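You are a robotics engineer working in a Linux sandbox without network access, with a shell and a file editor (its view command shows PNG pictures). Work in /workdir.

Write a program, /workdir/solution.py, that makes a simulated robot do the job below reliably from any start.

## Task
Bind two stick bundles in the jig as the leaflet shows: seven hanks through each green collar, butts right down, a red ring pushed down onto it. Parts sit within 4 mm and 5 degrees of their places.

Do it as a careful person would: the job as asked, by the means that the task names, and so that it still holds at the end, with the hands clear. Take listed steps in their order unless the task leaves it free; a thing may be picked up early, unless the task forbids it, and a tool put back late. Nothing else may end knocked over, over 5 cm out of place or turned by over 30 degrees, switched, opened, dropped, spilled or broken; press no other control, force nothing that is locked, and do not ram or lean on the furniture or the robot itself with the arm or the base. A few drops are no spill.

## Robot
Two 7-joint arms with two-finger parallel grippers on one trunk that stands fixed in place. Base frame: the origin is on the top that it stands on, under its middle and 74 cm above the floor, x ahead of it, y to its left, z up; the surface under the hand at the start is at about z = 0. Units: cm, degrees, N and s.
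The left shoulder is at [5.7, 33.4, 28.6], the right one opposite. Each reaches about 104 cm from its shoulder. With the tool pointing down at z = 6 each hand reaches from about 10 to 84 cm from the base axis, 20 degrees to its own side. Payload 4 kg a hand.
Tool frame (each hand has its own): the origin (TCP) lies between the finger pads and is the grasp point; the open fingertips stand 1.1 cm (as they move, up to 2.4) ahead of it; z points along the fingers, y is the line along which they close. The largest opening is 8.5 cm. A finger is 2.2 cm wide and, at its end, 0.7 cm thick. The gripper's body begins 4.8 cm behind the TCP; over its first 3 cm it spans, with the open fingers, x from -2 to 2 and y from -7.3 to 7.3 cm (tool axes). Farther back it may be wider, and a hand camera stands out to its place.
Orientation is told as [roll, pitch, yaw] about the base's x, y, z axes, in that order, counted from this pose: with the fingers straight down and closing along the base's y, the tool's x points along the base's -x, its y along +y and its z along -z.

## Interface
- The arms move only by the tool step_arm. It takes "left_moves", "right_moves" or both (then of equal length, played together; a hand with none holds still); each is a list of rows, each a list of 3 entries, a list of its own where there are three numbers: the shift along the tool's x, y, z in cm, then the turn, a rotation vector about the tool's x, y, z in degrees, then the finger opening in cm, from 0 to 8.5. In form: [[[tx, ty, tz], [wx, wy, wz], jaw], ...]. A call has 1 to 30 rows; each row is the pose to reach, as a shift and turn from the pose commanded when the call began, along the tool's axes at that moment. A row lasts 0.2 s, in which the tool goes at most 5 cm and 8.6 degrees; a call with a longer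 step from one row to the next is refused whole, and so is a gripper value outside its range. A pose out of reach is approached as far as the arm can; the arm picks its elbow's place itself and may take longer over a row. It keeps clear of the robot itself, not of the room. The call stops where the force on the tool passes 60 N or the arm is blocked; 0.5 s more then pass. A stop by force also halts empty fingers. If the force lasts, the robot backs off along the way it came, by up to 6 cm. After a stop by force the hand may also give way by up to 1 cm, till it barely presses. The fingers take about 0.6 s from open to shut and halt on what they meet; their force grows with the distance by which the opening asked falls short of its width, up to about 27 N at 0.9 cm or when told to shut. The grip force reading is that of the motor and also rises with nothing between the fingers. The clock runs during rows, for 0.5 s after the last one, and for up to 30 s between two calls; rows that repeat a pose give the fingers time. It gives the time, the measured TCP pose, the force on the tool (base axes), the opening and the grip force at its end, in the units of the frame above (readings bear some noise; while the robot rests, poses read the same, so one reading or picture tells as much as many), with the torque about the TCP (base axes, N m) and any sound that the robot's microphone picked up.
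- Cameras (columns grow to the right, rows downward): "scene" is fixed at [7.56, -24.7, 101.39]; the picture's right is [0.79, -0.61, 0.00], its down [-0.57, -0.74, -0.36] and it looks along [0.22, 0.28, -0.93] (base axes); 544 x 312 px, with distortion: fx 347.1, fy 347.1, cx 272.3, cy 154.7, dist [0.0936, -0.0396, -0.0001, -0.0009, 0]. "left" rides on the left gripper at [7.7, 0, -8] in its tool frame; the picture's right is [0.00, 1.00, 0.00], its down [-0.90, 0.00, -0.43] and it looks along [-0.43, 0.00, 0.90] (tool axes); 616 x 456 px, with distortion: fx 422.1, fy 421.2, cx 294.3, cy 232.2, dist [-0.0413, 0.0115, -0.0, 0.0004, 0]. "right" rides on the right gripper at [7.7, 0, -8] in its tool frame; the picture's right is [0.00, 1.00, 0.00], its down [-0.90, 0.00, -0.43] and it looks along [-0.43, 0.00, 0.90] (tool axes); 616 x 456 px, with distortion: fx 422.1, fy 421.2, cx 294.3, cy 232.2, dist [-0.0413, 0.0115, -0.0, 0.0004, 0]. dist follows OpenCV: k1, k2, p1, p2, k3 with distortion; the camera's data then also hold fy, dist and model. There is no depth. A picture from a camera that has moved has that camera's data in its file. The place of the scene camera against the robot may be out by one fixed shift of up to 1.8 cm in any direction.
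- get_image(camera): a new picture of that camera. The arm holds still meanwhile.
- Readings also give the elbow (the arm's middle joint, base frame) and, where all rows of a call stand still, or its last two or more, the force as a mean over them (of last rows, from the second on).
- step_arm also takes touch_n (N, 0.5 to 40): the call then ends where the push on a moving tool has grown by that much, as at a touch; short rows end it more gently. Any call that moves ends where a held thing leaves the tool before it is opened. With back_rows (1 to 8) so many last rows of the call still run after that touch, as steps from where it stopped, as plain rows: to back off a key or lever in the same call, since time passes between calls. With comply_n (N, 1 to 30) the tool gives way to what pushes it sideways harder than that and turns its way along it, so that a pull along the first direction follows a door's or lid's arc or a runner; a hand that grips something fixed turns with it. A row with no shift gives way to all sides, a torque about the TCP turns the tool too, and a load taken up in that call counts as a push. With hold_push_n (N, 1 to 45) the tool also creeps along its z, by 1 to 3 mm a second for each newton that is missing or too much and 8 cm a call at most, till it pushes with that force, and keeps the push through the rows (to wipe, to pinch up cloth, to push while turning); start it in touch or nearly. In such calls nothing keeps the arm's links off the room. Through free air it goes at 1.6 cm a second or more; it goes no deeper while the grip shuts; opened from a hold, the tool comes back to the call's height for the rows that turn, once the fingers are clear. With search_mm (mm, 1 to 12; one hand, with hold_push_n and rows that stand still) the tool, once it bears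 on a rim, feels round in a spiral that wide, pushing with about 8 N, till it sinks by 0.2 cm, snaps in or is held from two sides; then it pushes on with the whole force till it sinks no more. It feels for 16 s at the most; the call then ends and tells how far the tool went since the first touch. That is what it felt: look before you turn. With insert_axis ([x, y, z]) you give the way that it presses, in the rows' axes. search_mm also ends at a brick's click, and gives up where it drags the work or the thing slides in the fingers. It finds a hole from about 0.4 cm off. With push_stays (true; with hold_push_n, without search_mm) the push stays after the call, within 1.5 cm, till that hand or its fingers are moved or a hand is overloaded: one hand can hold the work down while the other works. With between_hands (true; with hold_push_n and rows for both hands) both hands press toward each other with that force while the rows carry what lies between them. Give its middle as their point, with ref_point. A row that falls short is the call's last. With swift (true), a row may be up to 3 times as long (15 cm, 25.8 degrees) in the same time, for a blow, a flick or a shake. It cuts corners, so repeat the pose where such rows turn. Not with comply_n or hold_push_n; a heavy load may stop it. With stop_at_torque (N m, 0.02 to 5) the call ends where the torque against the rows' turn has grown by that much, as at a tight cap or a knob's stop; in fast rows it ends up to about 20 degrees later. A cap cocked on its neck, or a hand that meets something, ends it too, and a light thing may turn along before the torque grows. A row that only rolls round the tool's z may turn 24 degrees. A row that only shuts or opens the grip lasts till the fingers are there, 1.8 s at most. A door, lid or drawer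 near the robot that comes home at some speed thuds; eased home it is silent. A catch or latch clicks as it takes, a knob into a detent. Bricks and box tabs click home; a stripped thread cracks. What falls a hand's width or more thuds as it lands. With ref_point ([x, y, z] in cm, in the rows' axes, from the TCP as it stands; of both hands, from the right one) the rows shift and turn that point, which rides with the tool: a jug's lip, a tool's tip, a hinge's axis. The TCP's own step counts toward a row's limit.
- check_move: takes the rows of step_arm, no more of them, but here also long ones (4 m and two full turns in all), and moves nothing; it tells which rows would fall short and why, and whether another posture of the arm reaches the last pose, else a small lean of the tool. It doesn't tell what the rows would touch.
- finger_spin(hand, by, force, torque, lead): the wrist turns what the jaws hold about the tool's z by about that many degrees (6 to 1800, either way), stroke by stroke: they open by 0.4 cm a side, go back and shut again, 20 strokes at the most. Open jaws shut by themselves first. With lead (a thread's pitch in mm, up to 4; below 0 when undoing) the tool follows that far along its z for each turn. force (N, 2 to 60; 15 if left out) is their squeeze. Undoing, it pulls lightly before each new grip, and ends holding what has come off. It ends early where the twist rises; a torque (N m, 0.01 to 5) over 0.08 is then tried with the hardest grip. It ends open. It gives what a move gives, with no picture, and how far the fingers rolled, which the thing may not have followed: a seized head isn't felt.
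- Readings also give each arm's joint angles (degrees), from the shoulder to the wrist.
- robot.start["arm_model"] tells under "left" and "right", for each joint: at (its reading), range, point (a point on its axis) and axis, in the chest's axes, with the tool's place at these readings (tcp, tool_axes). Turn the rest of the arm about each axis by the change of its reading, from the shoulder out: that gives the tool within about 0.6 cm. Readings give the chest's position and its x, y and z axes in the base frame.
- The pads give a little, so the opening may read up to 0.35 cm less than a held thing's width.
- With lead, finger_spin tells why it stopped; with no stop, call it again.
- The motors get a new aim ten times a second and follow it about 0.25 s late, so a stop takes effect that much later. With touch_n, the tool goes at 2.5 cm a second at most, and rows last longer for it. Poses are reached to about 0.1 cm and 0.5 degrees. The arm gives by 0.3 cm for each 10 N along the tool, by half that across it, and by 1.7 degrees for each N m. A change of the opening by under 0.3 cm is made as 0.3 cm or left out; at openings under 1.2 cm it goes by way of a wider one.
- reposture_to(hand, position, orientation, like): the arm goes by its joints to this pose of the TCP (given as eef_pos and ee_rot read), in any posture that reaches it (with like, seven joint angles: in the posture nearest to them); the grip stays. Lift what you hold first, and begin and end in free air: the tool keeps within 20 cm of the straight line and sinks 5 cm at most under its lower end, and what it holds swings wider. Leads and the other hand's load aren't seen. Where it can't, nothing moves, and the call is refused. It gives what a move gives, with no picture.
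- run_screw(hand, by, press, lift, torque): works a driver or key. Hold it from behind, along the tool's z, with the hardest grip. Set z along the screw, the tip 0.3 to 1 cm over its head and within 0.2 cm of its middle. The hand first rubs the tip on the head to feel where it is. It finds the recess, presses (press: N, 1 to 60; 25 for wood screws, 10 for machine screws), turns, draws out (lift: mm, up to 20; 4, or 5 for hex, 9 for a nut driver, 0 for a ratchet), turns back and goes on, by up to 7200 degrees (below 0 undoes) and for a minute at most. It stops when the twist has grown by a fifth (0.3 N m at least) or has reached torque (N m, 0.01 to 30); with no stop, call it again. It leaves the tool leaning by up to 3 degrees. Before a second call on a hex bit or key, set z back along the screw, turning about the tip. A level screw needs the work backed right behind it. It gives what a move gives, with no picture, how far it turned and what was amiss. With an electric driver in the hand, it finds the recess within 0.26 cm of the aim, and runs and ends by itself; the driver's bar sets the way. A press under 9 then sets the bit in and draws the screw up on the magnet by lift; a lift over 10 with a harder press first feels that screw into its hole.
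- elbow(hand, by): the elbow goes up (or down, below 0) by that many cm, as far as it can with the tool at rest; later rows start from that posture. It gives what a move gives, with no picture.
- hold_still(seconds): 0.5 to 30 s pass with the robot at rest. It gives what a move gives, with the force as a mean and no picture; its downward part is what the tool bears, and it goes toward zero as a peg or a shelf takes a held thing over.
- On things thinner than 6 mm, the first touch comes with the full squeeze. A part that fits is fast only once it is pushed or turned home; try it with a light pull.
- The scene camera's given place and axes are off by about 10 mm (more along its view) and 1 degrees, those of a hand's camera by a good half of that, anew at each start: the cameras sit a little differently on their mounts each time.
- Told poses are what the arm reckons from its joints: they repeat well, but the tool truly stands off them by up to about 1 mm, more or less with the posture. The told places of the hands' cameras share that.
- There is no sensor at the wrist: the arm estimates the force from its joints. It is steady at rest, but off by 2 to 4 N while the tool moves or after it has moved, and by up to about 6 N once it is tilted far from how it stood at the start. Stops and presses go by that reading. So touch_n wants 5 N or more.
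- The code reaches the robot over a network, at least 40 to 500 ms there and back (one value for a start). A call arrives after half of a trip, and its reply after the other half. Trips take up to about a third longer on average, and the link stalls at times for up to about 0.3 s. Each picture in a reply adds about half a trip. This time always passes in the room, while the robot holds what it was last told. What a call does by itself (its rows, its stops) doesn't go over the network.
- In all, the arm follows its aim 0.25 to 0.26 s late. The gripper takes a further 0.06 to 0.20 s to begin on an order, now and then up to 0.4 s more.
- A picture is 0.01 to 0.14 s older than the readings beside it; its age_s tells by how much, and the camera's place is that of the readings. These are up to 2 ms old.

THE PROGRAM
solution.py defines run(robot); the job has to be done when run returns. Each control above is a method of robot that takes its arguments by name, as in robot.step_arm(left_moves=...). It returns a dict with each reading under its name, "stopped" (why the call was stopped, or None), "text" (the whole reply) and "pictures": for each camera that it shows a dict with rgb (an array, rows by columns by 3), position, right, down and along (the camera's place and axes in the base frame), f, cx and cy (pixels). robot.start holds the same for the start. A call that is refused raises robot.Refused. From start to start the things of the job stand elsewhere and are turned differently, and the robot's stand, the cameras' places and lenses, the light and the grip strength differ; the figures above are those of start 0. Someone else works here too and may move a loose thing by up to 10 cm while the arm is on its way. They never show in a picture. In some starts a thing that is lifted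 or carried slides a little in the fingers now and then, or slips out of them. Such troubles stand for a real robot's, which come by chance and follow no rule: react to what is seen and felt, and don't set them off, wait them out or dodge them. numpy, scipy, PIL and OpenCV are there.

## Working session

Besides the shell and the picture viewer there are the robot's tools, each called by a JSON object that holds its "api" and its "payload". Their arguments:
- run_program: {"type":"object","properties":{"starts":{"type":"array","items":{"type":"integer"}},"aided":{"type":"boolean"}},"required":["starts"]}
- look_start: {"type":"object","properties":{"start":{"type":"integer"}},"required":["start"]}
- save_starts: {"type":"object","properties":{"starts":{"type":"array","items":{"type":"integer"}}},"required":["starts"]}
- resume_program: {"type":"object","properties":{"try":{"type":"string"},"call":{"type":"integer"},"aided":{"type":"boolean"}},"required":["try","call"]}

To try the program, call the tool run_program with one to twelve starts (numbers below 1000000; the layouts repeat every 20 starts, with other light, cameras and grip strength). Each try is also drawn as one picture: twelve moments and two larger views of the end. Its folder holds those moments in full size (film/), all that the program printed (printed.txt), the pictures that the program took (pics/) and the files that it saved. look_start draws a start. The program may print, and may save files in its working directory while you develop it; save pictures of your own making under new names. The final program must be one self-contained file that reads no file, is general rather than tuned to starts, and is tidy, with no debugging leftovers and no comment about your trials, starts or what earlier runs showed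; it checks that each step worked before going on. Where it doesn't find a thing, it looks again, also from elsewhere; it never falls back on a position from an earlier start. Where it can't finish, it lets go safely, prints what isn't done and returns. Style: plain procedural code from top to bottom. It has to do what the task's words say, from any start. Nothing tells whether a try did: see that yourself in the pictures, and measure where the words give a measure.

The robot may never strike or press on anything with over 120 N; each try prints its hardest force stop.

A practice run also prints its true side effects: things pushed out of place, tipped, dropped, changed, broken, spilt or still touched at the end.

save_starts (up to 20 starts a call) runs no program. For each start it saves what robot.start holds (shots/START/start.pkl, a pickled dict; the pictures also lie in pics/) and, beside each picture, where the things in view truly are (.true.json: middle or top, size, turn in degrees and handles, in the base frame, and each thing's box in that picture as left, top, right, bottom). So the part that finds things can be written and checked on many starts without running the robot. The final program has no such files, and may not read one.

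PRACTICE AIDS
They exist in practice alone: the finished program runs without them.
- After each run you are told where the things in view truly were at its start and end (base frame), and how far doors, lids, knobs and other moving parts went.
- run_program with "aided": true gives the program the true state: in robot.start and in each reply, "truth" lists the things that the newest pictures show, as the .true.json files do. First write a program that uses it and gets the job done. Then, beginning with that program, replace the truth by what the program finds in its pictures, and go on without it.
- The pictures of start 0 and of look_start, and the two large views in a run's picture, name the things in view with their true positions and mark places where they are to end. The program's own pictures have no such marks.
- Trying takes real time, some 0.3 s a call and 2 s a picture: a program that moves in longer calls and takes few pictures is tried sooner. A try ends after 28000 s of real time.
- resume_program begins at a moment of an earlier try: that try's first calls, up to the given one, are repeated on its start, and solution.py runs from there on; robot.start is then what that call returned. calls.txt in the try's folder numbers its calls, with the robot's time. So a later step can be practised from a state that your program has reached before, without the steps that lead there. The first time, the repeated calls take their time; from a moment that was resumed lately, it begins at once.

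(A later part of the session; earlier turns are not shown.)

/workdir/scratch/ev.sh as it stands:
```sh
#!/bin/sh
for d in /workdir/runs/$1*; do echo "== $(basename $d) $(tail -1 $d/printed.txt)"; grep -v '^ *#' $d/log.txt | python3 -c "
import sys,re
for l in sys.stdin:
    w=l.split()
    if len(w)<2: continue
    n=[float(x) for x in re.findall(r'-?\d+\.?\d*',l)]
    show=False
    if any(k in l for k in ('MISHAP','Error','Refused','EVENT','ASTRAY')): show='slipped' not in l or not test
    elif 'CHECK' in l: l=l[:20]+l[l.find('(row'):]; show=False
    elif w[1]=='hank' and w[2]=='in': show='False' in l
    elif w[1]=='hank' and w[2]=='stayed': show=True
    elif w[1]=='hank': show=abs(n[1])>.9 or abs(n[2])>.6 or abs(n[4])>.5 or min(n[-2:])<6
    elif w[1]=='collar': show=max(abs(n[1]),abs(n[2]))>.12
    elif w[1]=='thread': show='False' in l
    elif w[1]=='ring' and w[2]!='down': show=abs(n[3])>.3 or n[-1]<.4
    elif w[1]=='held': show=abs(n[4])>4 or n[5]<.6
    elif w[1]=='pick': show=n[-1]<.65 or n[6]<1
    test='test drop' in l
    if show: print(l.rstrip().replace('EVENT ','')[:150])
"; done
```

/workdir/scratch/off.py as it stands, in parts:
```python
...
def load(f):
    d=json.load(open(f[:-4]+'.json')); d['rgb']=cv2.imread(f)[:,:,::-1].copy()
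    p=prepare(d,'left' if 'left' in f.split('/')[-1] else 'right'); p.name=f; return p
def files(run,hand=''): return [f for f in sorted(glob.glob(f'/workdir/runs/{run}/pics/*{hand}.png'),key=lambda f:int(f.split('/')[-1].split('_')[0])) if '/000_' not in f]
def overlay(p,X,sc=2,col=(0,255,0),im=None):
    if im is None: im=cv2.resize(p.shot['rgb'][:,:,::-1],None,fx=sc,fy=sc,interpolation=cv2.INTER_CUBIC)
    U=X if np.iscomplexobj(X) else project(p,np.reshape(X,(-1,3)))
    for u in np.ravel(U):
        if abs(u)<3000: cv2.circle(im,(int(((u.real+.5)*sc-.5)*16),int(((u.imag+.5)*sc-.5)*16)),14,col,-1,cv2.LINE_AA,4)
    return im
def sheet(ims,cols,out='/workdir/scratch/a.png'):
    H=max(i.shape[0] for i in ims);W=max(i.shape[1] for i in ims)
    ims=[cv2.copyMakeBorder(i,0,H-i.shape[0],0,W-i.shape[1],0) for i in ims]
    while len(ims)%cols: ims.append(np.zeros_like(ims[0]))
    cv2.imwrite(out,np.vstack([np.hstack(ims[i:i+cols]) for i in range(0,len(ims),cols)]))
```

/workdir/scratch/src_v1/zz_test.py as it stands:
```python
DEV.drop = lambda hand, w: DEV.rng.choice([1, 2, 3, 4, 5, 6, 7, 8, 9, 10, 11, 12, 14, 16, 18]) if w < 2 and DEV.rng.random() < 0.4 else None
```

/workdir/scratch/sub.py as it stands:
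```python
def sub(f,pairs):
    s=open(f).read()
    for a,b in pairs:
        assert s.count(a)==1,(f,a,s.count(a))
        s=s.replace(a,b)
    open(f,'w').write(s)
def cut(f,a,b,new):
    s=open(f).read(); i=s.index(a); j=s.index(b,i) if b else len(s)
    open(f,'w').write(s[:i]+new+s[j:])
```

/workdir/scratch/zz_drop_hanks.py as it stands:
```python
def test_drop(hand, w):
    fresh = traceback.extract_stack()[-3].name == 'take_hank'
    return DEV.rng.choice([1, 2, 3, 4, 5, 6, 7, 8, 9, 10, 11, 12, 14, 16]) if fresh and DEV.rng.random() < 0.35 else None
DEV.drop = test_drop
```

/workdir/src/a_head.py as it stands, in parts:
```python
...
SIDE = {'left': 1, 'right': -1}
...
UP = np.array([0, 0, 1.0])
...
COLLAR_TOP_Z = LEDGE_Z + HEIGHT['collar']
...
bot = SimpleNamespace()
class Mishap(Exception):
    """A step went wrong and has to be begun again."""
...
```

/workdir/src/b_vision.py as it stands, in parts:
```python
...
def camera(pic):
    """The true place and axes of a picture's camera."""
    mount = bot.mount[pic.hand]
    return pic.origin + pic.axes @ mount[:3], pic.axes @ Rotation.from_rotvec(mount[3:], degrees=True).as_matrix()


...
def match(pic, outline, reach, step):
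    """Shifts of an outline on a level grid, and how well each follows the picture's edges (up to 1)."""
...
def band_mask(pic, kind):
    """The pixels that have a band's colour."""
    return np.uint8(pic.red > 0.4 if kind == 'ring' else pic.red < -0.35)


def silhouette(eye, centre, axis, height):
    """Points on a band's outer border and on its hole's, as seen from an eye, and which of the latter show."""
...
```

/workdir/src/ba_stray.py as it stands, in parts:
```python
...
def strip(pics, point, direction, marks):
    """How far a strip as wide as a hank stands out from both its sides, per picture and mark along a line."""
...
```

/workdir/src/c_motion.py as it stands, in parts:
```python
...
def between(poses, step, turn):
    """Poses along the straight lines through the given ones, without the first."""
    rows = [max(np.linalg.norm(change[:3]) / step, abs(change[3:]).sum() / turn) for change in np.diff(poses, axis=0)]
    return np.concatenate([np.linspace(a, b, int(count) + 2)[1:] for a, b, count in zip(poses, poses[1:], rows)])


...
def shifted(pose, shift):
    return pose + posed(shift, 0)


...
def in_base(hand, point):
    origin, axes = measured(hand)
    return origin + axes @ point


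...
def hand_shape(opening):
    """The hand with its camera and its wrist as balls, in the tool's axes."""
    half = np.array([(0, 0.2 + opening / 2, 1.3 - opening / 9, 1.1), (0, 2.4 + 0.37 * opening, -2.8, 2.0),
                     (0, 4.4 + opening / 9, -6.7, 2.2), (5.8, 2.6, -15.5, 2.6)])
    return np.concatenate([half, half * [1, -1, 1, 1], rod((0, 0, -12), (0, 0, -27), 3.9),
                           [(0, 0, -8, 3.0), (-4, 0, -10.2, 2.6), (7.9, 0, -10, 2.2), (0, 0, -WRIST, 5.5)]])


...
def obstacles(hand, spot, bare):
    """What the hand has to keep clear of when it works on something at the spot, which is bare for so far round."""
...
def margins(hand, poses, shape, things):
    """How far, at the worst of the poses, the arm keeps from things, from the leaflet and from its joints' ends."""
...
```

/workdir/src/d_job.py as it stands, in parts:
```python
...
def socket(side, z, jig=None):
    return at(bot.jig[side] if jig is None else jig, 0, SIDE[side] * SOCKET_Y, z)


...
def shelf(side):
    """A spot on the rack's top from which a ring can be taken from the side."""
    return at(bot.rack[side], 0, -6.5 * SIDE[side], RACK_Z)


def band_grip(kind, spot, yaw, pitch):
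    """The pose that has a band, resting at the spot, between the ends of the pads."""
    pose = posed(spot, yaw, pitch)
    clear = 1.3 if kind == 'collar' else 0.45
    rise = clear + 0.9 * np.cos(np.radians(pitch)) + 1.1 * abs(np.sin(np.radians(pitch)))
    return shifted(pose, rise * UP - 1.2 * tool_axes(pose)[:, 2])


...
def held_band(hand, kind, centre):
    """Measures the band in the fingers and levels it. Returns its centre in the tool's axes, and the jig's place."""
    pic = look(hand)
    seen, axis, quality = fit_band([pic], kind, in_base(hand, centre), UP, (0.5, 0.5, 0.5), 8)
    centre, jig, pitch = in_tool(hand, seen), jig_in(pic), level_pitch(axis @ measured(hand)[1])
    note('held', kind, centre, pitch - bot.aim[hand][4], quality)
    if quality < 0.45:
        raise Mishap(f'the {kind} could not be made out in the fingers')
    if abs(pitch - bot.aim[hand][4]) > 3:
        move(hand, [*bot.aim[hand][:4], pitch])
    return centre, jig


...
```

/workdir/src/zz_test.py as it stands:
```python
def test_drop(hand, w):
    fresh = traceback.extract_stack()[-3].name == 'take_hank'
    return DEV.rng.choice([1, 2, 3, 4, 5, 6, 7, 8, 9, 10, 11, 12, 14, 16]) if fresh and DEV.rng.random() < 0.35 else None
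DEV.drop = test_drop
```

```bash
cd /workdir; sed -n 112,118p runs/018_start118/log.txt | cut -c1-120; cat >> scratch/off.py <<'E'
import pickle
def shot_at(run,n):
    """the picture of call n, with bot set to the state at that time"""
    shots=pickle.load(open(f'/workdir/runs/{run}/shots.pkl','rb'))
    i=[s['n'] for s in shots].index(n); s=shots[i]
    vars(bot).update(pickle.loads(s['state'])); bot.now=s['now']
    fs=[f for f in files(run,s['camera']) if np.allclose(json.load(open(f[:-4]+'.json'))['position'],s['position'],atol=.02)]
    p=load(fs[0] if len(fs)==1 else min(fs,key=lambda f:abs(files(run).index(f)-i))); p.truth=s['truth']; return p
E
cat > scratch/t2.py <<'E'
exec(open('/workdir/scratch/off.py').read())
p=shot_at('018_start118',113)
c=in_base('left',np.array([.21,.04,1.95]))
o,i,h=silhouette(camera(p)[0],c,UP,2.8)
sheet([overlay(p,np.concatenate([o,i[h]]),1,(0,0,255)),cv2.cvtColor(band_mask(p,'collar')*255,cv2.COLOR_GRAY2BGR)],2)
E
python3 scratch/t2.py
```

```text
       #108 step left t167.5 [23.37, 23.87, 7.11] [0.1, -14.9, 119.7] F[0.8, 1.5, 0.1] w7.04 q[ -98  -44 -108  137  -42 
       #109 step left t169.7 [23.4, 23.87, 3.54] [0.1, -14.9, 119.7] F[1.0, 1.3, 1.0] w7.04 q[-104  -48 -116  139  -52  
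       #110 step left t171.4 [23.39, 23.83, 3.56] [0.1, -14.8, 119.8] F[1.4, -0.2, 0.6] w4.88 q[-104  -48 -116  139  -52
 171.4 way left 52 4 17.84 [ 34.39  17.9    7.01  90.   -15.     0.  ] 1.86
       #112 step left t173.9 [34.39, 16.53, 17.86] [-0.2, -14.8, 89.8] F[1.1, 1.9, 0.7] w4.88 q[ -93  -37 -106  111  -23
       #113 pic left
 173.9 refine [-0.04 -0.07] 111 0.86
```

View /workdir/scratch/a.png

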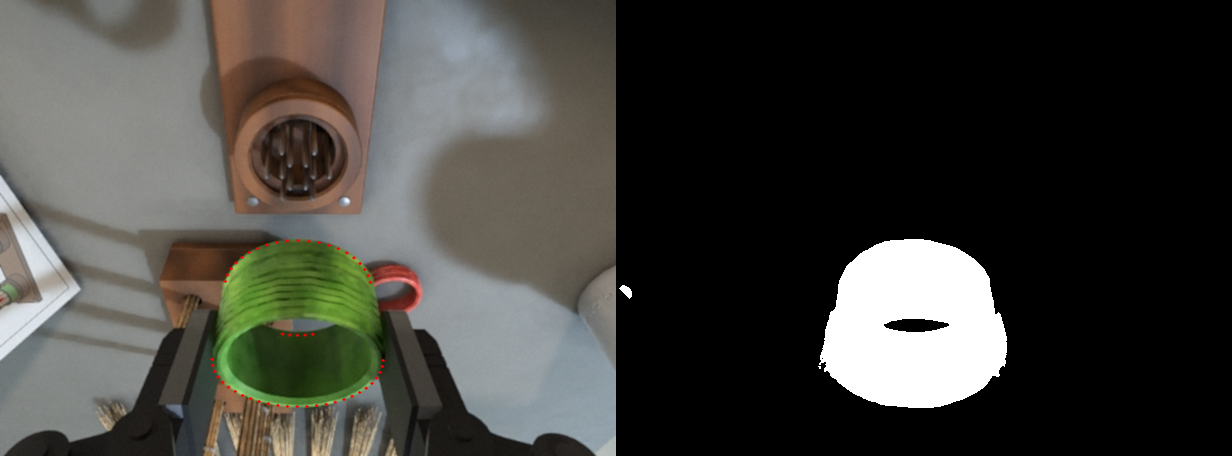

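```bash
cd /workdir; python3 - <<'E'
exec(open('/workdir/scratch/sub.py').read())
sub('/workdir/src/d_job.py',[("    if quality < 0.45:\n        raise Mishap(f'the {kind} could not","    if quality < 0.25:\n        raise Mishap(f'the {kind} could not")])
E
cp scratch/zz_drop_hanks.py src/zz_test.py; ./build.sh
```

```text
(no output)
```

{"api": "run_program", "payload": {"starts": [116,118], "aided": true}}

```text
start 116: the program ran to its end; ended at 1795 s after 902 calls; force stops 5, the hardest at 85 N; side effects: none; picture: runs/019_start116/film.png
truly, at the start (base frame, cm): palm stick hank middle [42.6, 24.5, 13.3], turned -90.0 degrees; palm stick hank middle [42.6, 19.5, 13.3], turned -90.0 degrees; palm stick hank middle [42.6, 14.5, 13.3], turned -90.0 degrees; palm stick hank middle [42.6, 9.5, 13.3], turned -90.0 degrees; palm stick hank middle [37.6, 22.0, 13.3], turned -90.0 degrees; palm stick hank middle [37.6, 17.0, 13.3], turned -90.0 degrees; palm stick hank middle [37.6, 12.0, 13.3], turned -90.0 degrees; green raffia collar middle [25.9, 8.9, 1.4], turned -56.0 degrees; red raffia ring middle [20.2, 19.3, 0.8], turned -44.0 degrees; palm stick hank middle [42.6, -27.5, 13.3], turned -90.0 degrees; palm stick hank middle [42.6, -32.5, 13.3], turned -90.0 degrees; palm stick hank middle [42.6, -37.5, 13.3], turned -90.0 degrees; palm stick hank middle [42.6, -42.5, 13.3], turned -90.0 degrees; palm stick hank middle [37.6, -30.0, 13.3], turned -90.0 degrees; palm stick hank middle [37.6, -35.0, 13.3], turned -90.0 degrees; palm stick hank middle [37.6, -40.0, 13.3], turned -90.0 degrees
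truly, at the end (base frame, cm): palm stick hank middle [33.2, -1.3, 13.7], turned 117.0 degrees; palm stick hank middle [34.5, -0.7, 13.7], turned -121.0 degrees; palm stick hank middle [35.7, -1.3, 13.7], turned 153.0 degrees; palm stick hank middle [34.4, -2.0, 13.7], turned 0.0 degrees; palm stick hank middle [33.3, -3.0, 13.7], turned -88.0 degrees; palm stick hank middle [35.7, -2.7, 13.7], turned -90.0 degrees; green raffia collar middle [34.5, -2.0, 4.8], turned -59.0 degrees; red raffia ring middle [34.5, -2.0, 7.0], turned -30.0 degrees; palm stick hank middle [34.5, -16.0, 13.7], turned 150.0 degrees; palm stick hank middle [35.7, -16.6, 13.7], turned -180.0 degrees; palm stick hank middle [33.3, -16.7, 13.7], turned -90.0 degrees; palm stick hank middle [35.7, -15.3, 13.7], turned -90.0 degrees; palm stick hank middle [34.5, -14.6, 13.7], turned -90.0 degrees; palm stick hank middle [33.4, -15.3, 13.7], turned -90.0 degrees; green raffia collar middle [34.5, -16.0, 4.8], turned 60.0 degrees; red raffia ring middle [18.7, -29.8, 0.8], turned 111.0 degrees
Not done: the ring is no longer where it was

start 118: the program ran to its end; ended at 2039 s after 1046 calls; force stops 0; side effects: none; picture: runs/019_start118/film.png
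truly, at the start (base frame, cm): palm stick hank middle [42.6, 44.5, 13.3], turned -90.0 degrees; palm stick hank middle [42.6, 39.5, 13.3], turned -90.0 degrees; palm stick hank middle [42.6, 34.5, 13.3], turned -90.0 degrees; palm stick hank middle [42.6, 29.5, 13.3], turned -90.0 degrees; palm stick hank middle [37.6, 42.0, 13.3], turned -90.0 degrees; palm stick hank middle [37.6, 37.0, 13.3], turned -90.0 degrees; palm stick hank middle [37.6, 32.0, 13.3], turned -90.0 degrees; green raffia collar middle [23.3, 23.9, 1.4], turned 73.0 degrees; red raffia ring middle [27.1, 32.2, 0.8], turned 15.0 degrees; palm stick hank middle [42.6, -7.5, 13.3], turned -90.0 degrees; palm stick hank middle [42.6, -12.5, 13.3], turned -90.0 degrees; palm stick hank middle [42.6, -17.5, 13.3], turned -90.0 degrees; palm stick hank middle [42.6, -22.5, 13.3], turned -90.0 degrees; palm stick hank middle [37.6, -10.0, 13.3], turned -90.0 degrees; palm stick hank middle [37.6, -15.0, 13.3], turned -90.0 degrees; palm stick hank middle [37.6, -20.0, 13.3], turned -90.0 degrees
truly, at the end (base frame, cm): palm stick hank middle [33.4, 18.7, 13.7], turned -90.0 degrees; palm stick hank middle [34.5, 19.4, 13.7], turned 30.0 degrees; palm stick hank middle [35.7, 18.7, 13.7], turned -90.0 degrees; palm stick hank middle [34.5, 18.0, 13.7], turned -90.0 degrees; palm stick hank middle [33.4, 17.4, 13.7], turned -90.0 degrees; palm stick hank middle [34.5, 16.7, 13.7], turned -92.0 degrees; palm stick hank middle [35.7, 17.3, 13.7], turned -90.0 degrees; green raffia collar middle [34.5, 18.0, 4.8], turned 43.0 degrees; red raffia ring middle [34.5, 18.1, 7.0], turned -30.0 degrees; palm stick hank middle [34.5, 4.0, 13.7], turned -90.0 degrees; palm stick hank middle [35.6, 3.3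, 13.7], turned 60.0 degrees; palm stick hank middle [34.5, 2.7, 13.7], turned -90.0 degrees; palm stick hank middle [33.3, 3.3, 13.7], turned -90.0 degrees; palm stick hank middle [35.6, 4.6, 13.7], turned 119.0 degrees; palm stick hank middle [34.5, 5.2, 13.7], turned -60.0 degrees; palm stick hank middle [33.4, 4.6, 13.7], turned -60.0 degrees
done
```

```bash
cd /workdir; sh scratch/ev.sh 019; grep -n 'stopped in' runs/019_start116/log.txt | grep -v -i 'touch' | cut -c1-230
```

```text
== 019_start116 Not done: the ring is no longer where it was
 152.1 MISHAP seat_collar left the fingers did not close on the part
 214.2 test drop left [27.14, 3.4, 33.03]
 285.2 found [ 3.12 20.13  0.69] [ 0.98 -0.22  0.  ]
 364.1 test drop right [26.84, -18.54, 33.02]
 411.9 found [10.12 -0.38  0.46] [ 0.56 -0.83  0.01]
 527.4 test drop right [26.85, -15.89, 33.0]
 584.6 found [25.22  8.57  0.59] [ 0.05 -1.    0.02]
 835.3 test drop left [34.61, 10.43, 33.03]
 880.7 found [9.89 4.71 0.34] [0.8  0.59 0.03]
 995.1 test drop left [42.12, 19.66, 33.05]
1089.6 found [40.81 20.86 25.79] [ 0.06 -0.05 -1.  ]
1169.3 test drop left [32.71, 13.05, 32.95]
1211.4 found [14.97 -2.62  0.48] [0.68 0.74 0.02]
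1338.2 pick ring [39.63 10.66  4.8 ] [0. 0. 1.] [ 0.07 -0.16  0.  ] 0.56
1368.9 MISHAP fit_ring left the arm could not reach its pose
1423.3 MISHAP fit_ring left stopped in row 10 (left hand): the force on the tool passed its limit at 64 N (the readings are from after the stop); the 
1424.7 ASTRAY left 2.75
1475.6 MISHAP fit_ring left stopped in row 10 (left hand): the force on the tool passed its limit at 85 N (the readings are from after the stop); the 
1476.9 ASTRAY left 2.47
1526.2 MISHAP fit_ring left there is no clear way to the part
1580.6 MISHAP fit_ring left stopped in row 10 (left hand): the force on the tool passed its limit at 67 N (the readings are from after the stop); the 
1582.0 ASTRAY left 2.85
1633.0 MISHAP fit_ring left stopped in row 10 (left hand): the force on the tool passed its limit at 68 N (the readings are from after the stop); the 
1634.5 ASTRAY left 1.83
1721.8 MISHAP fit_ring left stopped in row 12 (left hand): the force on the tool passed its limit at 72 N (the readings are from after the stop); the 
1724.1 ASTRAY left 5.1
1784.1 pick ring [34.66 -1.62  6.38] [0.82 0.02 0.57] [-0.1  -0.39  0.  ] 0.15
1784.1 MISHAP fit_ring left the ring is no longer where it was
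== 019_start118 done
 107.8 held collar [-0.19  0.    2.08] 0.29 0.43
 115.3 held collar [-0.07 -0.    1.96] -5.86 0.67
 145.0 ASTRAY left 1.01
 251.0 test drop right [31.93, -7.05, 32.86]
 299.1 found [7.65 1.79 0.58] [ 0.93 -0.36  0.02]
 383.3 test drop right [36.93, -9.67, 33.06]
 424.7 found [16.99  4.93  0.53] [ 0.7  -0.72  0.02]
 483.2 hank in right 330 [ 0.21  0.   24.52] [-0.01  0.02  7.87] False [-0.2, -2.3, 1.2]
 517.0 test drop right [36.97, -15.08, 33.07]
 587.0 found [ 36.17 -15.37  25.72] [ 0.03  0.01 -1.  ]
 602.1 MISHAP add_hank right the arm could not reach its pose
 681.0 found [41.85 -7.6  25.85] [ 0.01 -0.   -1.  ]
 693.5 MISHAP add_hank right the arm could not reach its pose
 772.8 found [41.8  -7.71 25.79] [ 0.01  0.   -1.  ]
 785.6 MISHAP add_hank right the arm could not reach its pose
 868.8 found [41.75 -7.6  25.79] [ 0.01  0.   -1.  ]
 881.5 MISHAP add_hank right the arm could not reach its pose
 961.4 found [ 36.03 -31.7    4.59] [0.18 0.98 0.02]
1044.7 hank [-0.05  1.4  -0.14 -0.04] [-0.06  0.01 -0.  ] [18.68 22.87 27.3 ]
1077.5 test drop right [34.15, -15.51, 32.95]
1146.3 found [ 38.19 -21.27  25.71] [-0.06  0.05 -1.  ]
1161.6 MISHAP add_hank right the arm could not reach its pose
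1301.1 found [41.86 -7.54 25.73] [ 0.02 -0.   -1.  ]
1315.3 MISHAP add_hank right the arm could not reach its pose
1396.7 found [ 31.2  -30.55   4.58] [0.42 0.91 0.02]
1609.0 test drop left [29.02, 28.13, 32.98]
1655.8 found [17.3   8.26  0.93] [ 0.56  0.83 -0.  ]
1834.6 held ring [-0.03 -0.06  1.96] -0.28 0.53
1852.5 pick ring [39.36 30.67  4.8 ] [0. 0. 1.] [ 0.11 -0.25  0.  ] 0.25
1852.5 MISHAP fit_ring left the ring is no longer where it was
1931.0 ring [ 0.02 -0.14 -0.42] [-0.   -0.1   0.99] 0.58
2029.0 ring [-0.06 -0.01  0.21] [0.01 0.04 1.  ] 0.33
81:       #82 step right t104.4 [34.42, -15.48, 7.09] [-0.1, -30.0, -89.8] F[0.5, 1.2, -0.2] w4.71 q[ -99  -53 -125  107  -19   57   71] e[10  1 54] stopped in row 15 (right hand): the force on the tool changed by as much as was a
152:       #144 step left t201.0 [34.62, -2.2, 6.97] [0.2, -15.1, 90.0] F[-1.3, -0.1, 2.8] w4.77 q[ -95  -57 -123   89  -36   69   68] e[ 8 -2 51] stopped in row 16 (left hand): the force on the tool changed by as much as was aske
796:       #697 step left t1326.2 [39.75, 10.22, 6.79] [-0.1, -15.1, 120.1] F[-1.1, -0.2, 1.9] w4.77 q[-107  -61 -110   97  -46   74   68] e[15 -3 49] stopped in row 17 (left hand): the force on the tool changed by as much as was 
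823:       #717 step left t1366.9 [34.62, -0.79, 8.67] [-0.5, 62.1, 89.6] F[-1.2, -0.4, 1.0] w4.77 q[  48   65   50  136 -107  107  175] e[32  5 46] stopped in row 17 (left hand): the force on the tool changed by as much as was as
855:       #742 step left t1423.3 [35.85, -0.91, 21.39] [-0.4, 3.8, 102.8] F[-1.6, 2.1, 4.9] w7.05 q[ 17  29 -45  96  22  61   9] e[25 28 66] stopped in row 10 (left hand): the force on the tool passed its limit at 64 N (the readi
856:1423.3 MISHAP fit_ring left stopped in row 10 (left hand): the force on the tool passed its limit at 64 N (the readings are from after the stop); the commanded pose is now the measured one
886:       #766 step left t1475.6 [36.02, -0.77, 21.36] [-0.2, 4.2, 102.9] F[-2.8, 1.7, 5.8] w7.05 q[ -91  -41 -103   96  -45   76   73] e[ 5  5 60] stopped in row 10 (left hand): the force on the tool passed its limit at 85 N (th
887:1475.6 MISHAP fit_ring left stopped in row 10 (left hand): the force on the tool passed its limit at 85 N (the readings are from after the stop); the commanded pose is now the measured one
946:       #813 step left t1580.6 [36.0, -0.89, 21.38] [-0.2, 3.9, 103.0] F[-2.5, 2.1, 6.8] w7.05 q[ -91  -41 -105   95  -44   75   72] e[ 5  5 60] stopped in row 10 (left hand): the force on the tool passed its limit at 67 N (the
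947:1580.6 MISHAP fit_ring left stopped in row 10 (left hand): the force on the tool passed its limit at 67 N (the readings are from after the stop); the commanded pose is now the measured one
977:       #837 step left t1633.0 [35.81, -0.55, 21.35] [0.0, 4.0, 102.6] F[-2.1, 1.0, 3.6] w7.09 q[ -91  -41 -104   96  -44   75   73] e[ 5  5 60] stopped in row 10 (left hand): the force on the tool passed its limit at 68 N (the
978:1633.0 MISHAP fit_ring left stopped in row 10 (left hand): the force on the tool passed its limit at 68 N (the readings are from after the stop); the commanded pose is now the measured one
1034:       #873 step left t1721.8 [33.97, 4.73, 22.7] [3.3, -24.4, 160.6] F[-2.5, 2.1, 5.3] w6.59 q[-128  -35 -150   82  -22   92    0] e[20 13 63] stopped in row 12 (left hand): the force on the tool passed its limit at 72 N (th
1035:1721.8 MISHAP fit_ring left stopped in row 12 (left hand): the force on the tool passed its limit at 72 N (the readings are from after the stop); the commanded pose is now the measured one
```

```bash
cd /workdir; cat > scratch/lg.sh <<'E'
#!/bin/sh
# usage: lg.sh RUN T0 T1 : compact log between two times
python3 - "$@" <<'P'
import sys,re
run,a,b=sys.argv[1],float(sys.argv[2]),float(sys.argv[3]); t=0
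for l in open(f'/workdir/runs/{run}/log.txt'):
    m=re.search(r' t(\d+\.\d)',l) if l.lstrip().startswith('#') else re.match(r' *(\d+\.\d) ',l)
    if m: t=float(m.group(1))
    if a<=t<=b and not any(k in l for k in (' refine ',' level ',' band ')):
        l=re.sub(r'stopped in row (\d+) \(\w+ hand\): the force on the tool (\w+).*',r'STOP \1 \2',l)
        l=re.sub(r'-?\d+\.\d+',lambda m:('%.1f'%float(m.group())).replace('-0.0','0').replace('.0',''),l) if l.lstrip().startswith('#') else l
        print(re.sub(r' +',' ',l.replace(',','').replace('step ','').replace('left','L').replace('right','R')).strip()[:170])
P
E
chmod +x scratch/lg.sh; scratch/lg.sh 019_start116 1326 1425; echo; scratch/lg.sh 019_start118 587 625
```

```text
#697 L t1326.2 [39.8 10.2 6.8] [-0.1 -15.1 120.1] F[-1.1 -0.2 1.9] w4.8 q[-107 -61 -110 97 -46 74 68] e[15 -3 49] STOP 17 changed
1326.2 set ring [ 0.02 -0.03 -0.08] True
#698 L t1327.2 [39.8 10.2 6.8] [-0.1 -15.1 120.1] F[-1.2 -0.1 1.7] w7.1 q[-107 -61 -110 97 -46 74 68] e[15 -3 49]
#699 L t1328.9 [40.3 9.2 13.6] [-0.1 -15.1 120.1] F[-0.7 0.6 -0.6] w7.1 q[-106 -56 -106 91 -41 82 64] e[14 -1 52]
1328.9 way L 9 4 12.75 [39.63 11.72 6.41 90.13 62. 0. ] 9.62
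1328.9 CHECK L [39.63 11.72 6.41 90.13 62. 0. ] L hand would fall short: row 4 5 (row 4: joint 1 7 at its end (1 is at the shoulder); short by 0.4 cm and 2.0 degrees; ano
1328.9 way L 9 4 12.75 [39.63 11.72 6.41 90.13 62. 0. ] 9.62
1328.9 CHECK L [39.63 11.72 6.41 90.13 62. 0. ] L hand would fall short: row 4 5 (row 4: joint 1 7 at its end (1 is at the shoulder); short by 1.7 cm and 0.0 degrees; ano
1328.9 way L 9 5 12.75 [39.63 11.72 6.41 90.13 62. 0. ] 9.87
#703 L t1329.9 [40.3 9.2 13.6] [-0.1 -15.1 120.1] F[-0.7 0.7 -0.5] w7.1 q[-106 -56 -106 91 -41 82 64] e[14 -1 52]
#704 L t1337.2 [39.7 16.1 19.9] [-0.4 62 89.9] F[-0.7 0 0.5] w7.1 q[-52 46 -51 123 -42 43 134] e[24 57 58]
#705 L t1338.2 [39.6 16.1 12.8] [-0.4 62.2 89.8] F[0.6 -0.3 2.5] w7.1 q[-50 59 -48 124 -40 34 141] e[28 61 51]
#706 pic L
1338.2 pick ring [39.63 10.66 4.8 ] [0. 0. 1.] [ 0.07 -0.16 0. ] 0.56
#707 L t1339.4 [39.7 11.6 9.9] [-0.3 62.1 89.8] F[0.3 0.7 2.1] w7.1 q[-45 66 -51 125 -43 22 144] e[33 61 46]
#708 L t1341.3 [39.7 11.6 6.4] [-0.4 62.1 89.9] F[-0.1 0.9 1.7] w7.1 q[-44 72 -49 124 -44 19 150] e[34 61 42]
#709 L t1343 [39.7 11.6 6.4] [-0.4 62.1 89.9] F[0.1 1 1.6] w4.8 q[-44 72 -49 124 -44 19 150] e[34 61 42]
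1343.0 way L 4 4 30.11 [34.62 -0.83 8.61 90.13 62. 0. ] 9.92
#711 L t1346 [34.5 -0.8 30.2] [0 62.1 90.1] F[0.8 -0.5 2.9] w4.8 q[-38 30 -69 127 -67 31 126] e[22 47 65]
#712 pic L
1346.0 held ring [-0.88 -0.08 1.74] 1.53 0.86
#713 L t1347.4 [34.7 -1.7 30.1] [0.3 47.2 90.4] F[0.3 1 0.2] w4.8 q[-21 14 -52 118 -50 40 98] e[15 37 69]
#714 L t1354 [34.7 -0.8 26.6] [0.6 62.1 90.6] F[-1 0.3 1.5] w4.8 q[-33 35 -64 130 -74 27 138] e[25 47 63]
#715 L t1356 [34.8 -0.8 25.6] [0.6 62.1 90.6] F[-0.9 0.8 1.2] w4.8 q[-32 38 -64 130 -76 25 142] e[27 47 62]
1356.0 thread 0.4 0 True [ 0.12 0.01 -3.02] [-0.9 0.8 1.2]
#716 L t1363 [34.6 -0.8 9.5] [-0.5 61.9 89.6] F[-0.4 -0.5 2.1] w4.8 q[ 46 61 47 137 -106 102 176] e[32 7 48]
#717 L t1366.9 [34.6 -0.8 8.7] [-0.5 62.1 89.6] F[-1.2 -0.4 1] w4.8 q[ 48 65 50 136 -107 107 175] e[32 5 46] STOP 17 changed
1366.9 ring down [0.01 0.02 6.28] True
#718 L t1367.9 [34.6 -0.8 8.7] [-0.5 62.1 89.6] F[-1 -0.3 0.9] w7 q[ 48 65 50 136 -107 107 175] e[32 5 46]
#719 L t1368.9 [34.8 2.2 10.6] [0.3 61.8 90.4] F[-0.4 -0.6 0.9] w7 q[ 49 69 62 138 -100 117 175] e[33 4 43]
1368.9 MISHAP fit_ring L the arm could not reach its pose
#720 L t1371.6 [34.5 2.2 36.9] [0.3 61.9 90.4] F[0.1 0.4 1.6] w7 q[ 75 11 79 124 -74 82 126] e[ 9 25 70]
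#721 repo L t1376.4 [38 42 44] [-0.1 0.3 90] F[-1.8 -0.3 0.3] w7 q[ -9 3 8 80 -1 98 107] e[ 8 34 71]
#722 R t1377.1 [38 -42 44] [-0.1 0.2 -90.2] F[0.2 -0.3 1.7] w4 q[ -6 3 11 79 -1 98 106] e[ 8 -34 71]
#723 repo R t1378.4 [38 -42 44] [-0.1 0.2 -90.2] F[0.2 -0.3 1.6] w4 q[ -6 3 11 79 -1 98 106] e[ 8 -34 71]
#724 L t1379.3 [38 42 43.9] [-0.1 0 90] F[-3 0.3 0.3] w8.5 q[ -8 3 8 80 0 98 106] e[ 8 34 71]
#726 L t1383.1 [27 4.9 44.5] [0.1 25.1 90] F[-2.9 0.7 0.2] w8.5 q[ 12 -8 -19 93 -24 81 60] e[ 1 35 70]
#727 pic L
#729 L t1385.7 [27 33 44.5] [0.1 25.2 90] F[-1.8 -1.2 0.9] w8.5 q[ -1 -11 24 95 -19 105 111] e[-2 34 70]
#730 pic L
#732 L t1388.3 [18.3 10.2 42.3] [-0.1 14.9 119.9] F[-1.3 1.3 -1.2] w8.5 q[-14 -29 -35 101 -26 91 38] e[-14 29 65]
#733 pic L
#735 L t1390.7 [14 -5 44.5] [-0.1 25 90] F[-0.2 -0.4 1] w8.5 q[-12 -17 -58 92 -32 79 44] e[-7 31 69]
#736 pic L
#738 L t1393.2 [38 5.5 42.2] [-0.2 15.1 90.1] F[-2.5 1.1 -0.2] w8.5 q[-13 15 -59 77 3 84 45] e[16 36 69]
#739 pic L
1393.2 way L 345 4 14.74 [ 35.25 -1.72 5.74 105. 0. 0. ] 1.44
#741 L t1420.9 [38 5.5 42.2] [0 15.1 90.1] F[-1.5 2.2 0.2] w7 q[-12 16 -59 77 3 84 45] e[16 36 69]
#742 L t1423.3 [35.9 -0.9 21.4] [-0.4 3.8 102.8] F[-1.6 2.1 4.9] w7 q[ 17 29 -45 96 22 61 9] e[25 28 66] STOP 10 passed
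1423.3 MISHAP fit_ring L STOP 10 passed
#743 L t1424.7 [35.8 -0.8 37.1] [-0.6 3.8 102.8] F[-1.5 0.5 -1.7] w7 q[ 17 22 -47 75 15 86 15] e[21 29 68]
1424.7 ASTRAY L 2.75

#315 repo R t587 [38 -42 44] [0.3 0 -89.8] F[0.1 -0.3 -0.9] w8.5 q[-20 3 -5 79 0 98 106] e[ 8 -34 71]
587.0 ends 1.1 1.43 1.32
587.0 EVENT found [ 36.17 -15.37 25.72] [ 0.03 0.01 -1. ]
587.0 way R 126 4 30.22 [ 36.19 -15.36 25.22 -60. -0.39 1.71] 2.0
#317 R t588.5 [38 -42 44] [-0.1 0 -89.8] F[-1.5 -1.3 0] w3 q[-20 3 -5 79 0 98 106] e[ 8 -34 71]
#318 R t591.3 [36 -15.3 30.2] [1.6 -0.3 -60.3] F[-1.5 -2.8 0.2] w3 q[ 6 7 -28 101 4 71 85] e[ 11 -33 70]
#319 R t594.5 [36.2 -15.4 25.2] [1.6 -0.3 -59.8] F[-2.3 -2.3 2.2] w3 q[ 10 10 -23 108 5 62 85] e[ 13 -32 70]
#320 R t595.7 [36.2 -15.4 25.2] [1.6 -0.3 -59.8] F[-2.5 -2.5 2.4] w1.1 q[ 10 10 -23 108 5 62 85] e[ 13 -32 70]
#321 R t599.1 [36.2 -15.4 52.8] [1.5 -0.2 -59.8] F[-1.2 -2.2 -1.9] w1.1 q[ 13 9 -23 56 4 114 86] e[ 12 -32 70]
#322 R t602.1 [26.9 4 52.7] [2.1 -0.1 -60.3] F[0.8 -4.2 0.3] w1.1 q[ 60 20 -2 41 2 118 59] e[ 14 -21 68]
602.1 MISHAP add_hank R the arm could not reach its pose
#323 L t603 [38 42 44] [-0.2 0 90] F[-0.1 0.5 0.5] w4.1 q[ -6 2 11 80 -1 98 107] e[ 8 34 71]
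#324 repo L t604.3 [38 42 44] [-0.2 0 90] F[-0.1 0.4 0.6] w4.1 q[ -6 2 11 80 -1 98 107] e[ 8 34 71]
#325 R t607.7 [42 -7.7 34] [0.2 0 -90.2] F[-1.9 -1.1 1.3] w1.1 q[45 18 14 80 -4 83 59] e[ 16 -24 69]
#326 R t608.5 [41.9 -7.7 30.1] [0 0.1 -90] F[-1.1 -2.8 0.3] w1.1 q[44 18 13 85 -4 76 59] e[ 16 -24 68]
#327 R t612.5 [42 -7.6 25.2] [0 0.2 -90] F[-1.7 -2.8 4.6] w1.1 q[44 21 12 92 -5 68 60] e[ 17 -23 68]
#328 R t613.8 [42 -7.6 25.2] [0 0.2 -90] F[-1.5 -2.9 3.9] w3.1 q[44 21 12 92 -5 68 60] e[ 17 -23 68]
#329 R t615 [41.9 -7.7 32.2] [0 0.2 -90] F[-0.8 -1.4 -0.4] w3.1 q[45 18 14 82 -5 80 59] e[ 16 -24 69]
#330 R t616.1 [41.9 -7.7 37.1] [0 0.2 -90.1] F[-2.6 -2.7 -1.9] w3.1 q[45 17 14 75 -4 89 59] e[ 15 -25 69]
#331 repo R t619.6 [38 -42 44.1] [0 0.2 -89.9] F[-0.7 0.4 -0.7] w3.1 q[-10 3 6 79 0 98 107] e[ 8 -34 71]
#332 R t620.9 [38 -42 44.1] [-0.1 0.2 -89.9] F[-0.7 0.3 -0.4] w8.5 q[-10 3 6 79 0 98 106] e[ 8 -34 71]
#334 R t623.8 [36.5 -13.3 40] [-0.1 17.9 -89.9] F[-2.4 -2.7 1.7] w8.5 q[ 8 1 -11 91 -17 82 73] e[ 7 -33 71]
#335 pic R
```

```bash
cd /workdir; for f in runs/0*/log.txt; do grep -B1 'ring down' $f | grep '#' | sed -E 's/.*step (.)[a-z]* t[0-9.]* (\[[^]]*\]) \[[^,]*,[^,]*, ([^]]*)\].*(q\[[^]]*\]) ?(e\[[^]]*\])?.*/\1 \2 \3 \4 \5/; s/ +/ /g' | sed "s|^|$(basename $(dirname $f) | sed s/_start/:/) |"; done | sort -k2,2 -k4,4n | awk '{print}' | cut -c1-100 | tail -42
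```

```text
013:108 l [34.9, -1.3, 27.79] 60.4 q[-28 73 -94 103 19 51 65] 
013:107 l [35.01, -1.18, 9.6] 60.1 q[-24 79 -66 106 8 36 97] 
013:107 l [35.15, -1.14, 25.62] 60.1 q[-27 62 -78 104 -2 48 88] 
013:107 l [35.03, -1.12, 8.58] 59.9 q[-24 80 -65 106 8 36 98] 
015:108 l [34.96, -1.11, 8.58] 59.9 q[-149 -59 -149 107 -76 92 169] e[36 13 50]
015:108 l [34.88, -1.06, 9.45] 60.5 q[-148 -58 -148 107 -75 92 168] e[36 13 51]
019:116 l [34.62, -0.79, 8.67] 89.6 q[ 48 65 50 136 -107 107 175] e[32 5 46]
013:104 l [35.02, 3.69, 25.38] 60.2 q[-35 76 -94 106 21 54 68] 
013:104 l [35.0, 3.77, 8.57] 60.1 q[-34 91 -78 108 33 45 78] 
013:104 l [35.02, 3.77, 9.56] 60.2 q[-34 90 -79 108 32 46 77] 
012:1 l [34.9, 8.64, 8.6] 60.5 q[ -3 54 -6 110 -52 67 163] 
012:1 l [34.94, 8.66, 9.67] 60.5 q[ -3 53 -5 110 -52 68 162] 
012:1 l [34.94, 8.69, 25.64] 60.5 q[ -4 32 -6 108 -49 83 144] 
013:102 l [34.9, 8.9, 9.6] 60.5 q[-41 89 -78 109 30 50 82] 
015:105 l [30.15, 8.92, 8.55] 60.4 q[-44 99 -84 118 46 52 66] e[35 63 23]
015:105 l [30.12, 8.93, 9.49] 60.4 q[-44 98 -86 118 46 52 65] e[35 63 24]
013:102 l [35.03, 8.94, 25.62] 60.4 q[-42 75 -94 106 18 59 72] 
013:102 l [34.97, 8.99, 8.56] 60.3 q[-41 90 -77 109 31 50 83] 
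019:118 l [34.42, 19.25, 8.61] 89.8 q[-64 74 -57 130 -3 24 116] e[23 70 41]
015:108 r [35.2, -17.17, 9.42] -59.2 q[-50 85 -70 106 18 60 100] e[ 32 -66 33]
015:108 r [35.07, -17.15, 8.54] -59.2 q[-50 86 -70 106 19 60 101] e[ 32 -66 32]
013:104 r [34.87, -11.86, 9.4] -60.6 q[ -7 53 -6 110 -48 69 162] 
013:104 r [34.87, -11.85, 25.45] -60.6 q[ -7 33 -5 108 -46 86 146] 
013:104 r [34.93, -11.83, 8.46] -60.5 q[ -8 55 -6 110 -48 68 163] 
012:1 r [35.02, -7.13, 8.5] -59.8 q[ 3 56 1 109 -58 74 167] 
013:102 r [35.04, -7.09, 9.56] -59.9 q[ 4 53 2 110 -57 72 165] 
012:1 r [35.06, -7.08, 25.44] -60.4 q[ 3 34 1 108 -54 86 147] 
012:1 r [35.08, -7.04, 9.38] -60.3 q[ 3 55 1 109 -57 74 166] 
013:102 r [35.11, -7.02, 25.55] -59.9 q[ 5 32 3 108 -53 86 146] 
013:102 r [35.1, -7.0, 8.56] -59.9 q[ 4 54 2 110 -58 71 166] 
015:105 r [30.07, -6.87, 8.53] -59.6 q[-16 60 -26 117 -45 52 159] e[ 41 -44 50]
015:105 r [30.06, -6.83, 9.45] -59.8 q[-16 58 -26 118 -46 52 158] e[ 40 -43 51]
019:118 r [34.42, 2.94, 8.5] -89.8 q[-22 75 -53 133 42 -21 52] e[ 43 -49 40]
```

```bash
cd /workdir; cat > scratch/t2.py <<'E'
exec(open('/workdir/scratch/off.py').read())
p=shot_at('019_start116',706)
side='left'
for jx,jy in ((24.5,-9),(24.5,11),(29.5,1),(34.5,-9),(34.5,11)):
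    for s in SIDE:
        bot.jig[s]=np.array([jx,jy,0.]); bot.rack[s]=np.array([jx+5,jy+26*SIDE[s],0.])
    bot.bands={'collar':[],'ring':[]}
    for turn in (0,15,30):
        a=(90-turn,62)
        g1=band_grip('ring',shelf(side),*a); g2=band_grip('ring',socket(side,COLLAR_TOP_Z),*a)
        m1=margins(side,between([shifted(g1,10*UP),g1],3,12),hand_shape(7),obstacles(side,shelf(side),2.2))
        m2=margins(side,between([shifted(g2,21*UP),g2],3,12),hand_shape(7),obstacles(side,socket(side,COLLAR_TOP_Z),2.2))
        print(jx,jy,turn,m1.round(1),m2.round(1))
E
python3 scratch/t2.py
```

```text
24.5 -9 0 [ 9.9  2.3 -0.8 45.1 12.2 14.4 10.4  0. ] [ 8.6  7.8 -5.4 47.  11.7 10.5  2.3  0. ]
24.5 -9 15 [10.8  1.4  6.3 38.3 12.4 13.4 15.2  0. ] [10.7  6.9  1.9 40.6 13.  13.2  8.1  0. ]
24.5 -9 30 [10.8 -2.6 12.8 32.  13.8 11.7 18.9  0. ] [ 9.7  2.8  9.3 33.8 13.1 11.  13.4  0. ]
24.5 11 0 [ 9.9  2.3 10.  34.7 13.1 11.8 22.   0. ] [ 7.9  7.8 -2.1 44.2 10.2  9.7 15.7  0. ]
24.5 11 15 [10.8  1.4 14.7 30.1 14.8 10.2 24.1  0. ] [ 9.1  6.9  3.7 39.  11.7  8.6 19.2  0. ]
24.5 11 30 [10.8 -2.6 18.7 26.1 16.4  8.6 25.8  0. ] [ 9.7  2.8  9.1 34.  13.4  7.3 21.8  0. ]
29.5 1 0 [ 9.9  2.3  7.7 37.  12.6 13.  16.9  0. ] [11.6  7.8 -1.3 43.5 12.7 12.3  9.4  0. ]
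29.5 1 15 [10.8  1.4 13.9 30.9 14.2 11.2 20.1  0. ] [10.7  6.9  6.  36.9 12.7 10.5 14.4  0. ]
29.5 1 30 [10.8 -2.6 19.4 25.4 16.1  9.2 22.6  0. ] [ 9.7  2.8 12.7 30.6 14.1  8.5 18.2  0. ]
34.5 -9 0 [ 9.9  2.3  9.  35.6 13.  13.5 12.4  0. ] [11.6  7.8  4.2 38.5 12.3 13.5  5.9  0. ]
34.5 -9 15 [10.8  1.4 16.2 28.6 14.2 11.7 16.7  0. ] [10.7  6.9 11.6 31.6 13.1 12.1 11.6  0. ]
34.5 -9 30 [10.8 -2.6 22.8 22.1 16.2  9.4 19.9  1. ] [ 9.7  2.8 19.  24.7 14.6  9.4 16.1  0.9]
34.5 11 0 [ 9.9  2.3 17.4 27.5 15.1 10.3 20.6  0. ] [11.6  7.8  6.5 36.4 12.7  9.8 16.   0. ]
34.5 11 15 [10.8  1.4 22.9 22.  17.2  8.2 22.9  0.1] [10.7  6.9 13.  30.4 14.3  7.9 19.4  0. ]
34.5 11 30 [10.8 -2.6 27.6 17.4 19.3  6.2 24.9  0.4] [ 9.7  2.8 18.8 24.8 16.2  6.  21.9  0. ]
```

```bash
cd /workdir; grep -n -E 'pic (left|right)|held ring|pick ring| ring \[' runs/019_start118/log.txt | awk -F: '$1>0' | tail -32 | grep -B1 -E 'ring' | cut -c1-90
```

```text
1101:1852.5 pick ring [39.36 30.67  4.8 ] [0. 0. 1.] [ 0.11 -0.25  0.  ] 0.25
--
1117:       #973 pic left
1122:1876.7 band ring [ 26.64 -10.81   1.  ] 4 [ 27.84 -12.68   0.9 ] [0. 0. 1.] 0.91
1123:1876.7 band ring [39.34 30.58  5.  ] 3 [39.45 30.54  4.88] [0. 0. 1.] 0.87
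1129:       #978 pic left
1130:1898.0 pick ring [39.45 30.54  4.8 ] [0. 0. 1.] [ 0.01 -0.08  0.  ] 0.87
1136:       #984 pic left
1138:1907.0 held ring [-0.79 -0.01  1.56] 2.3 0.97
1148:       #992 pic left
1150:1931.0 ring [ 0.02 -0.14 -0.42] [-0.   -0.1   0.99] 0.58
--
1164:       #1010 pic right
1169:1953.6 band ring [ 27.92 -13.05   1.  ] 5 [ 27.87 -12.98   0.84] [0. 0. 1.] 0.99
1171:1953.6 band ring [35.47 19.92  1.5 ] 2 [34.48 18.06  7.38] [0. 0. 1.] 0.43
1175:       #1014 pic right
1176:1971.3 pick ring [ 27.87 -12.98   0.8 ] [0. 0. 1.] [-0.02  0.08  0.  ] 0.87
1182:       #1020 pic right
1184:1982.0 held ring [ 0.09 -0.06  2.08] -0.28 0.94
1188:1988.8 set ring [-0.02  0.02  0.02] True
1194:       #1029 pic right
1195:1995.8 pick ring [39.46 -8.56  4.8 ] [0. 0. 1.] [0.06 0.13 0.  ] 0.69
1201:       #1035 pic right
1203:2004.2 held ring [-0.82 -0.07  1.54] 3.15 0.81
1214:       #1044 pic right
1216:2029.0 ring [-0.06 -0.01  0.21] [0.01 0.04 1.  ] 0.33
```

```bash
cd /workdir; sed -n '1086,1101p' runs/019_start118/log.txt | grep -E 'pic|held|set' | cut -c1-80; cat > scratch/t2.py <<'E'
exec(open('/workdir/scratch/off.py').read())
import re
L=open('/workdir/runs/019_start118/log.txt').read().split('\n')
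n=int(re.search(r'#(\d+) pic',L[1099]).group(1))
ims=[]
for n in (n,992,1044):
    p=shot_at('019_start118',n)
    im=p.shot['rgb'][:,:,::-1].copy(); m=band_mask(p,'ring')
    cs,_=cv2.findContours(m,cv2.RETR_LIST,cv2.CHAIN_APPROX_NONE); cv2.drawContours(im,cs,-1,(255,255,0),1)
    ims.append(im[:,100:520])
sheet(ims,3)
E
python3 scratch/t2.py
```

```text
1841.3 set ring [ 0.05 -0.06  0.01] True
       #953 pic left
1852.5 pick ring [39.36 30.67  4.8 ] [0. 0. 1.] [ 0.11 -0.25  0.  ] 0.25
```

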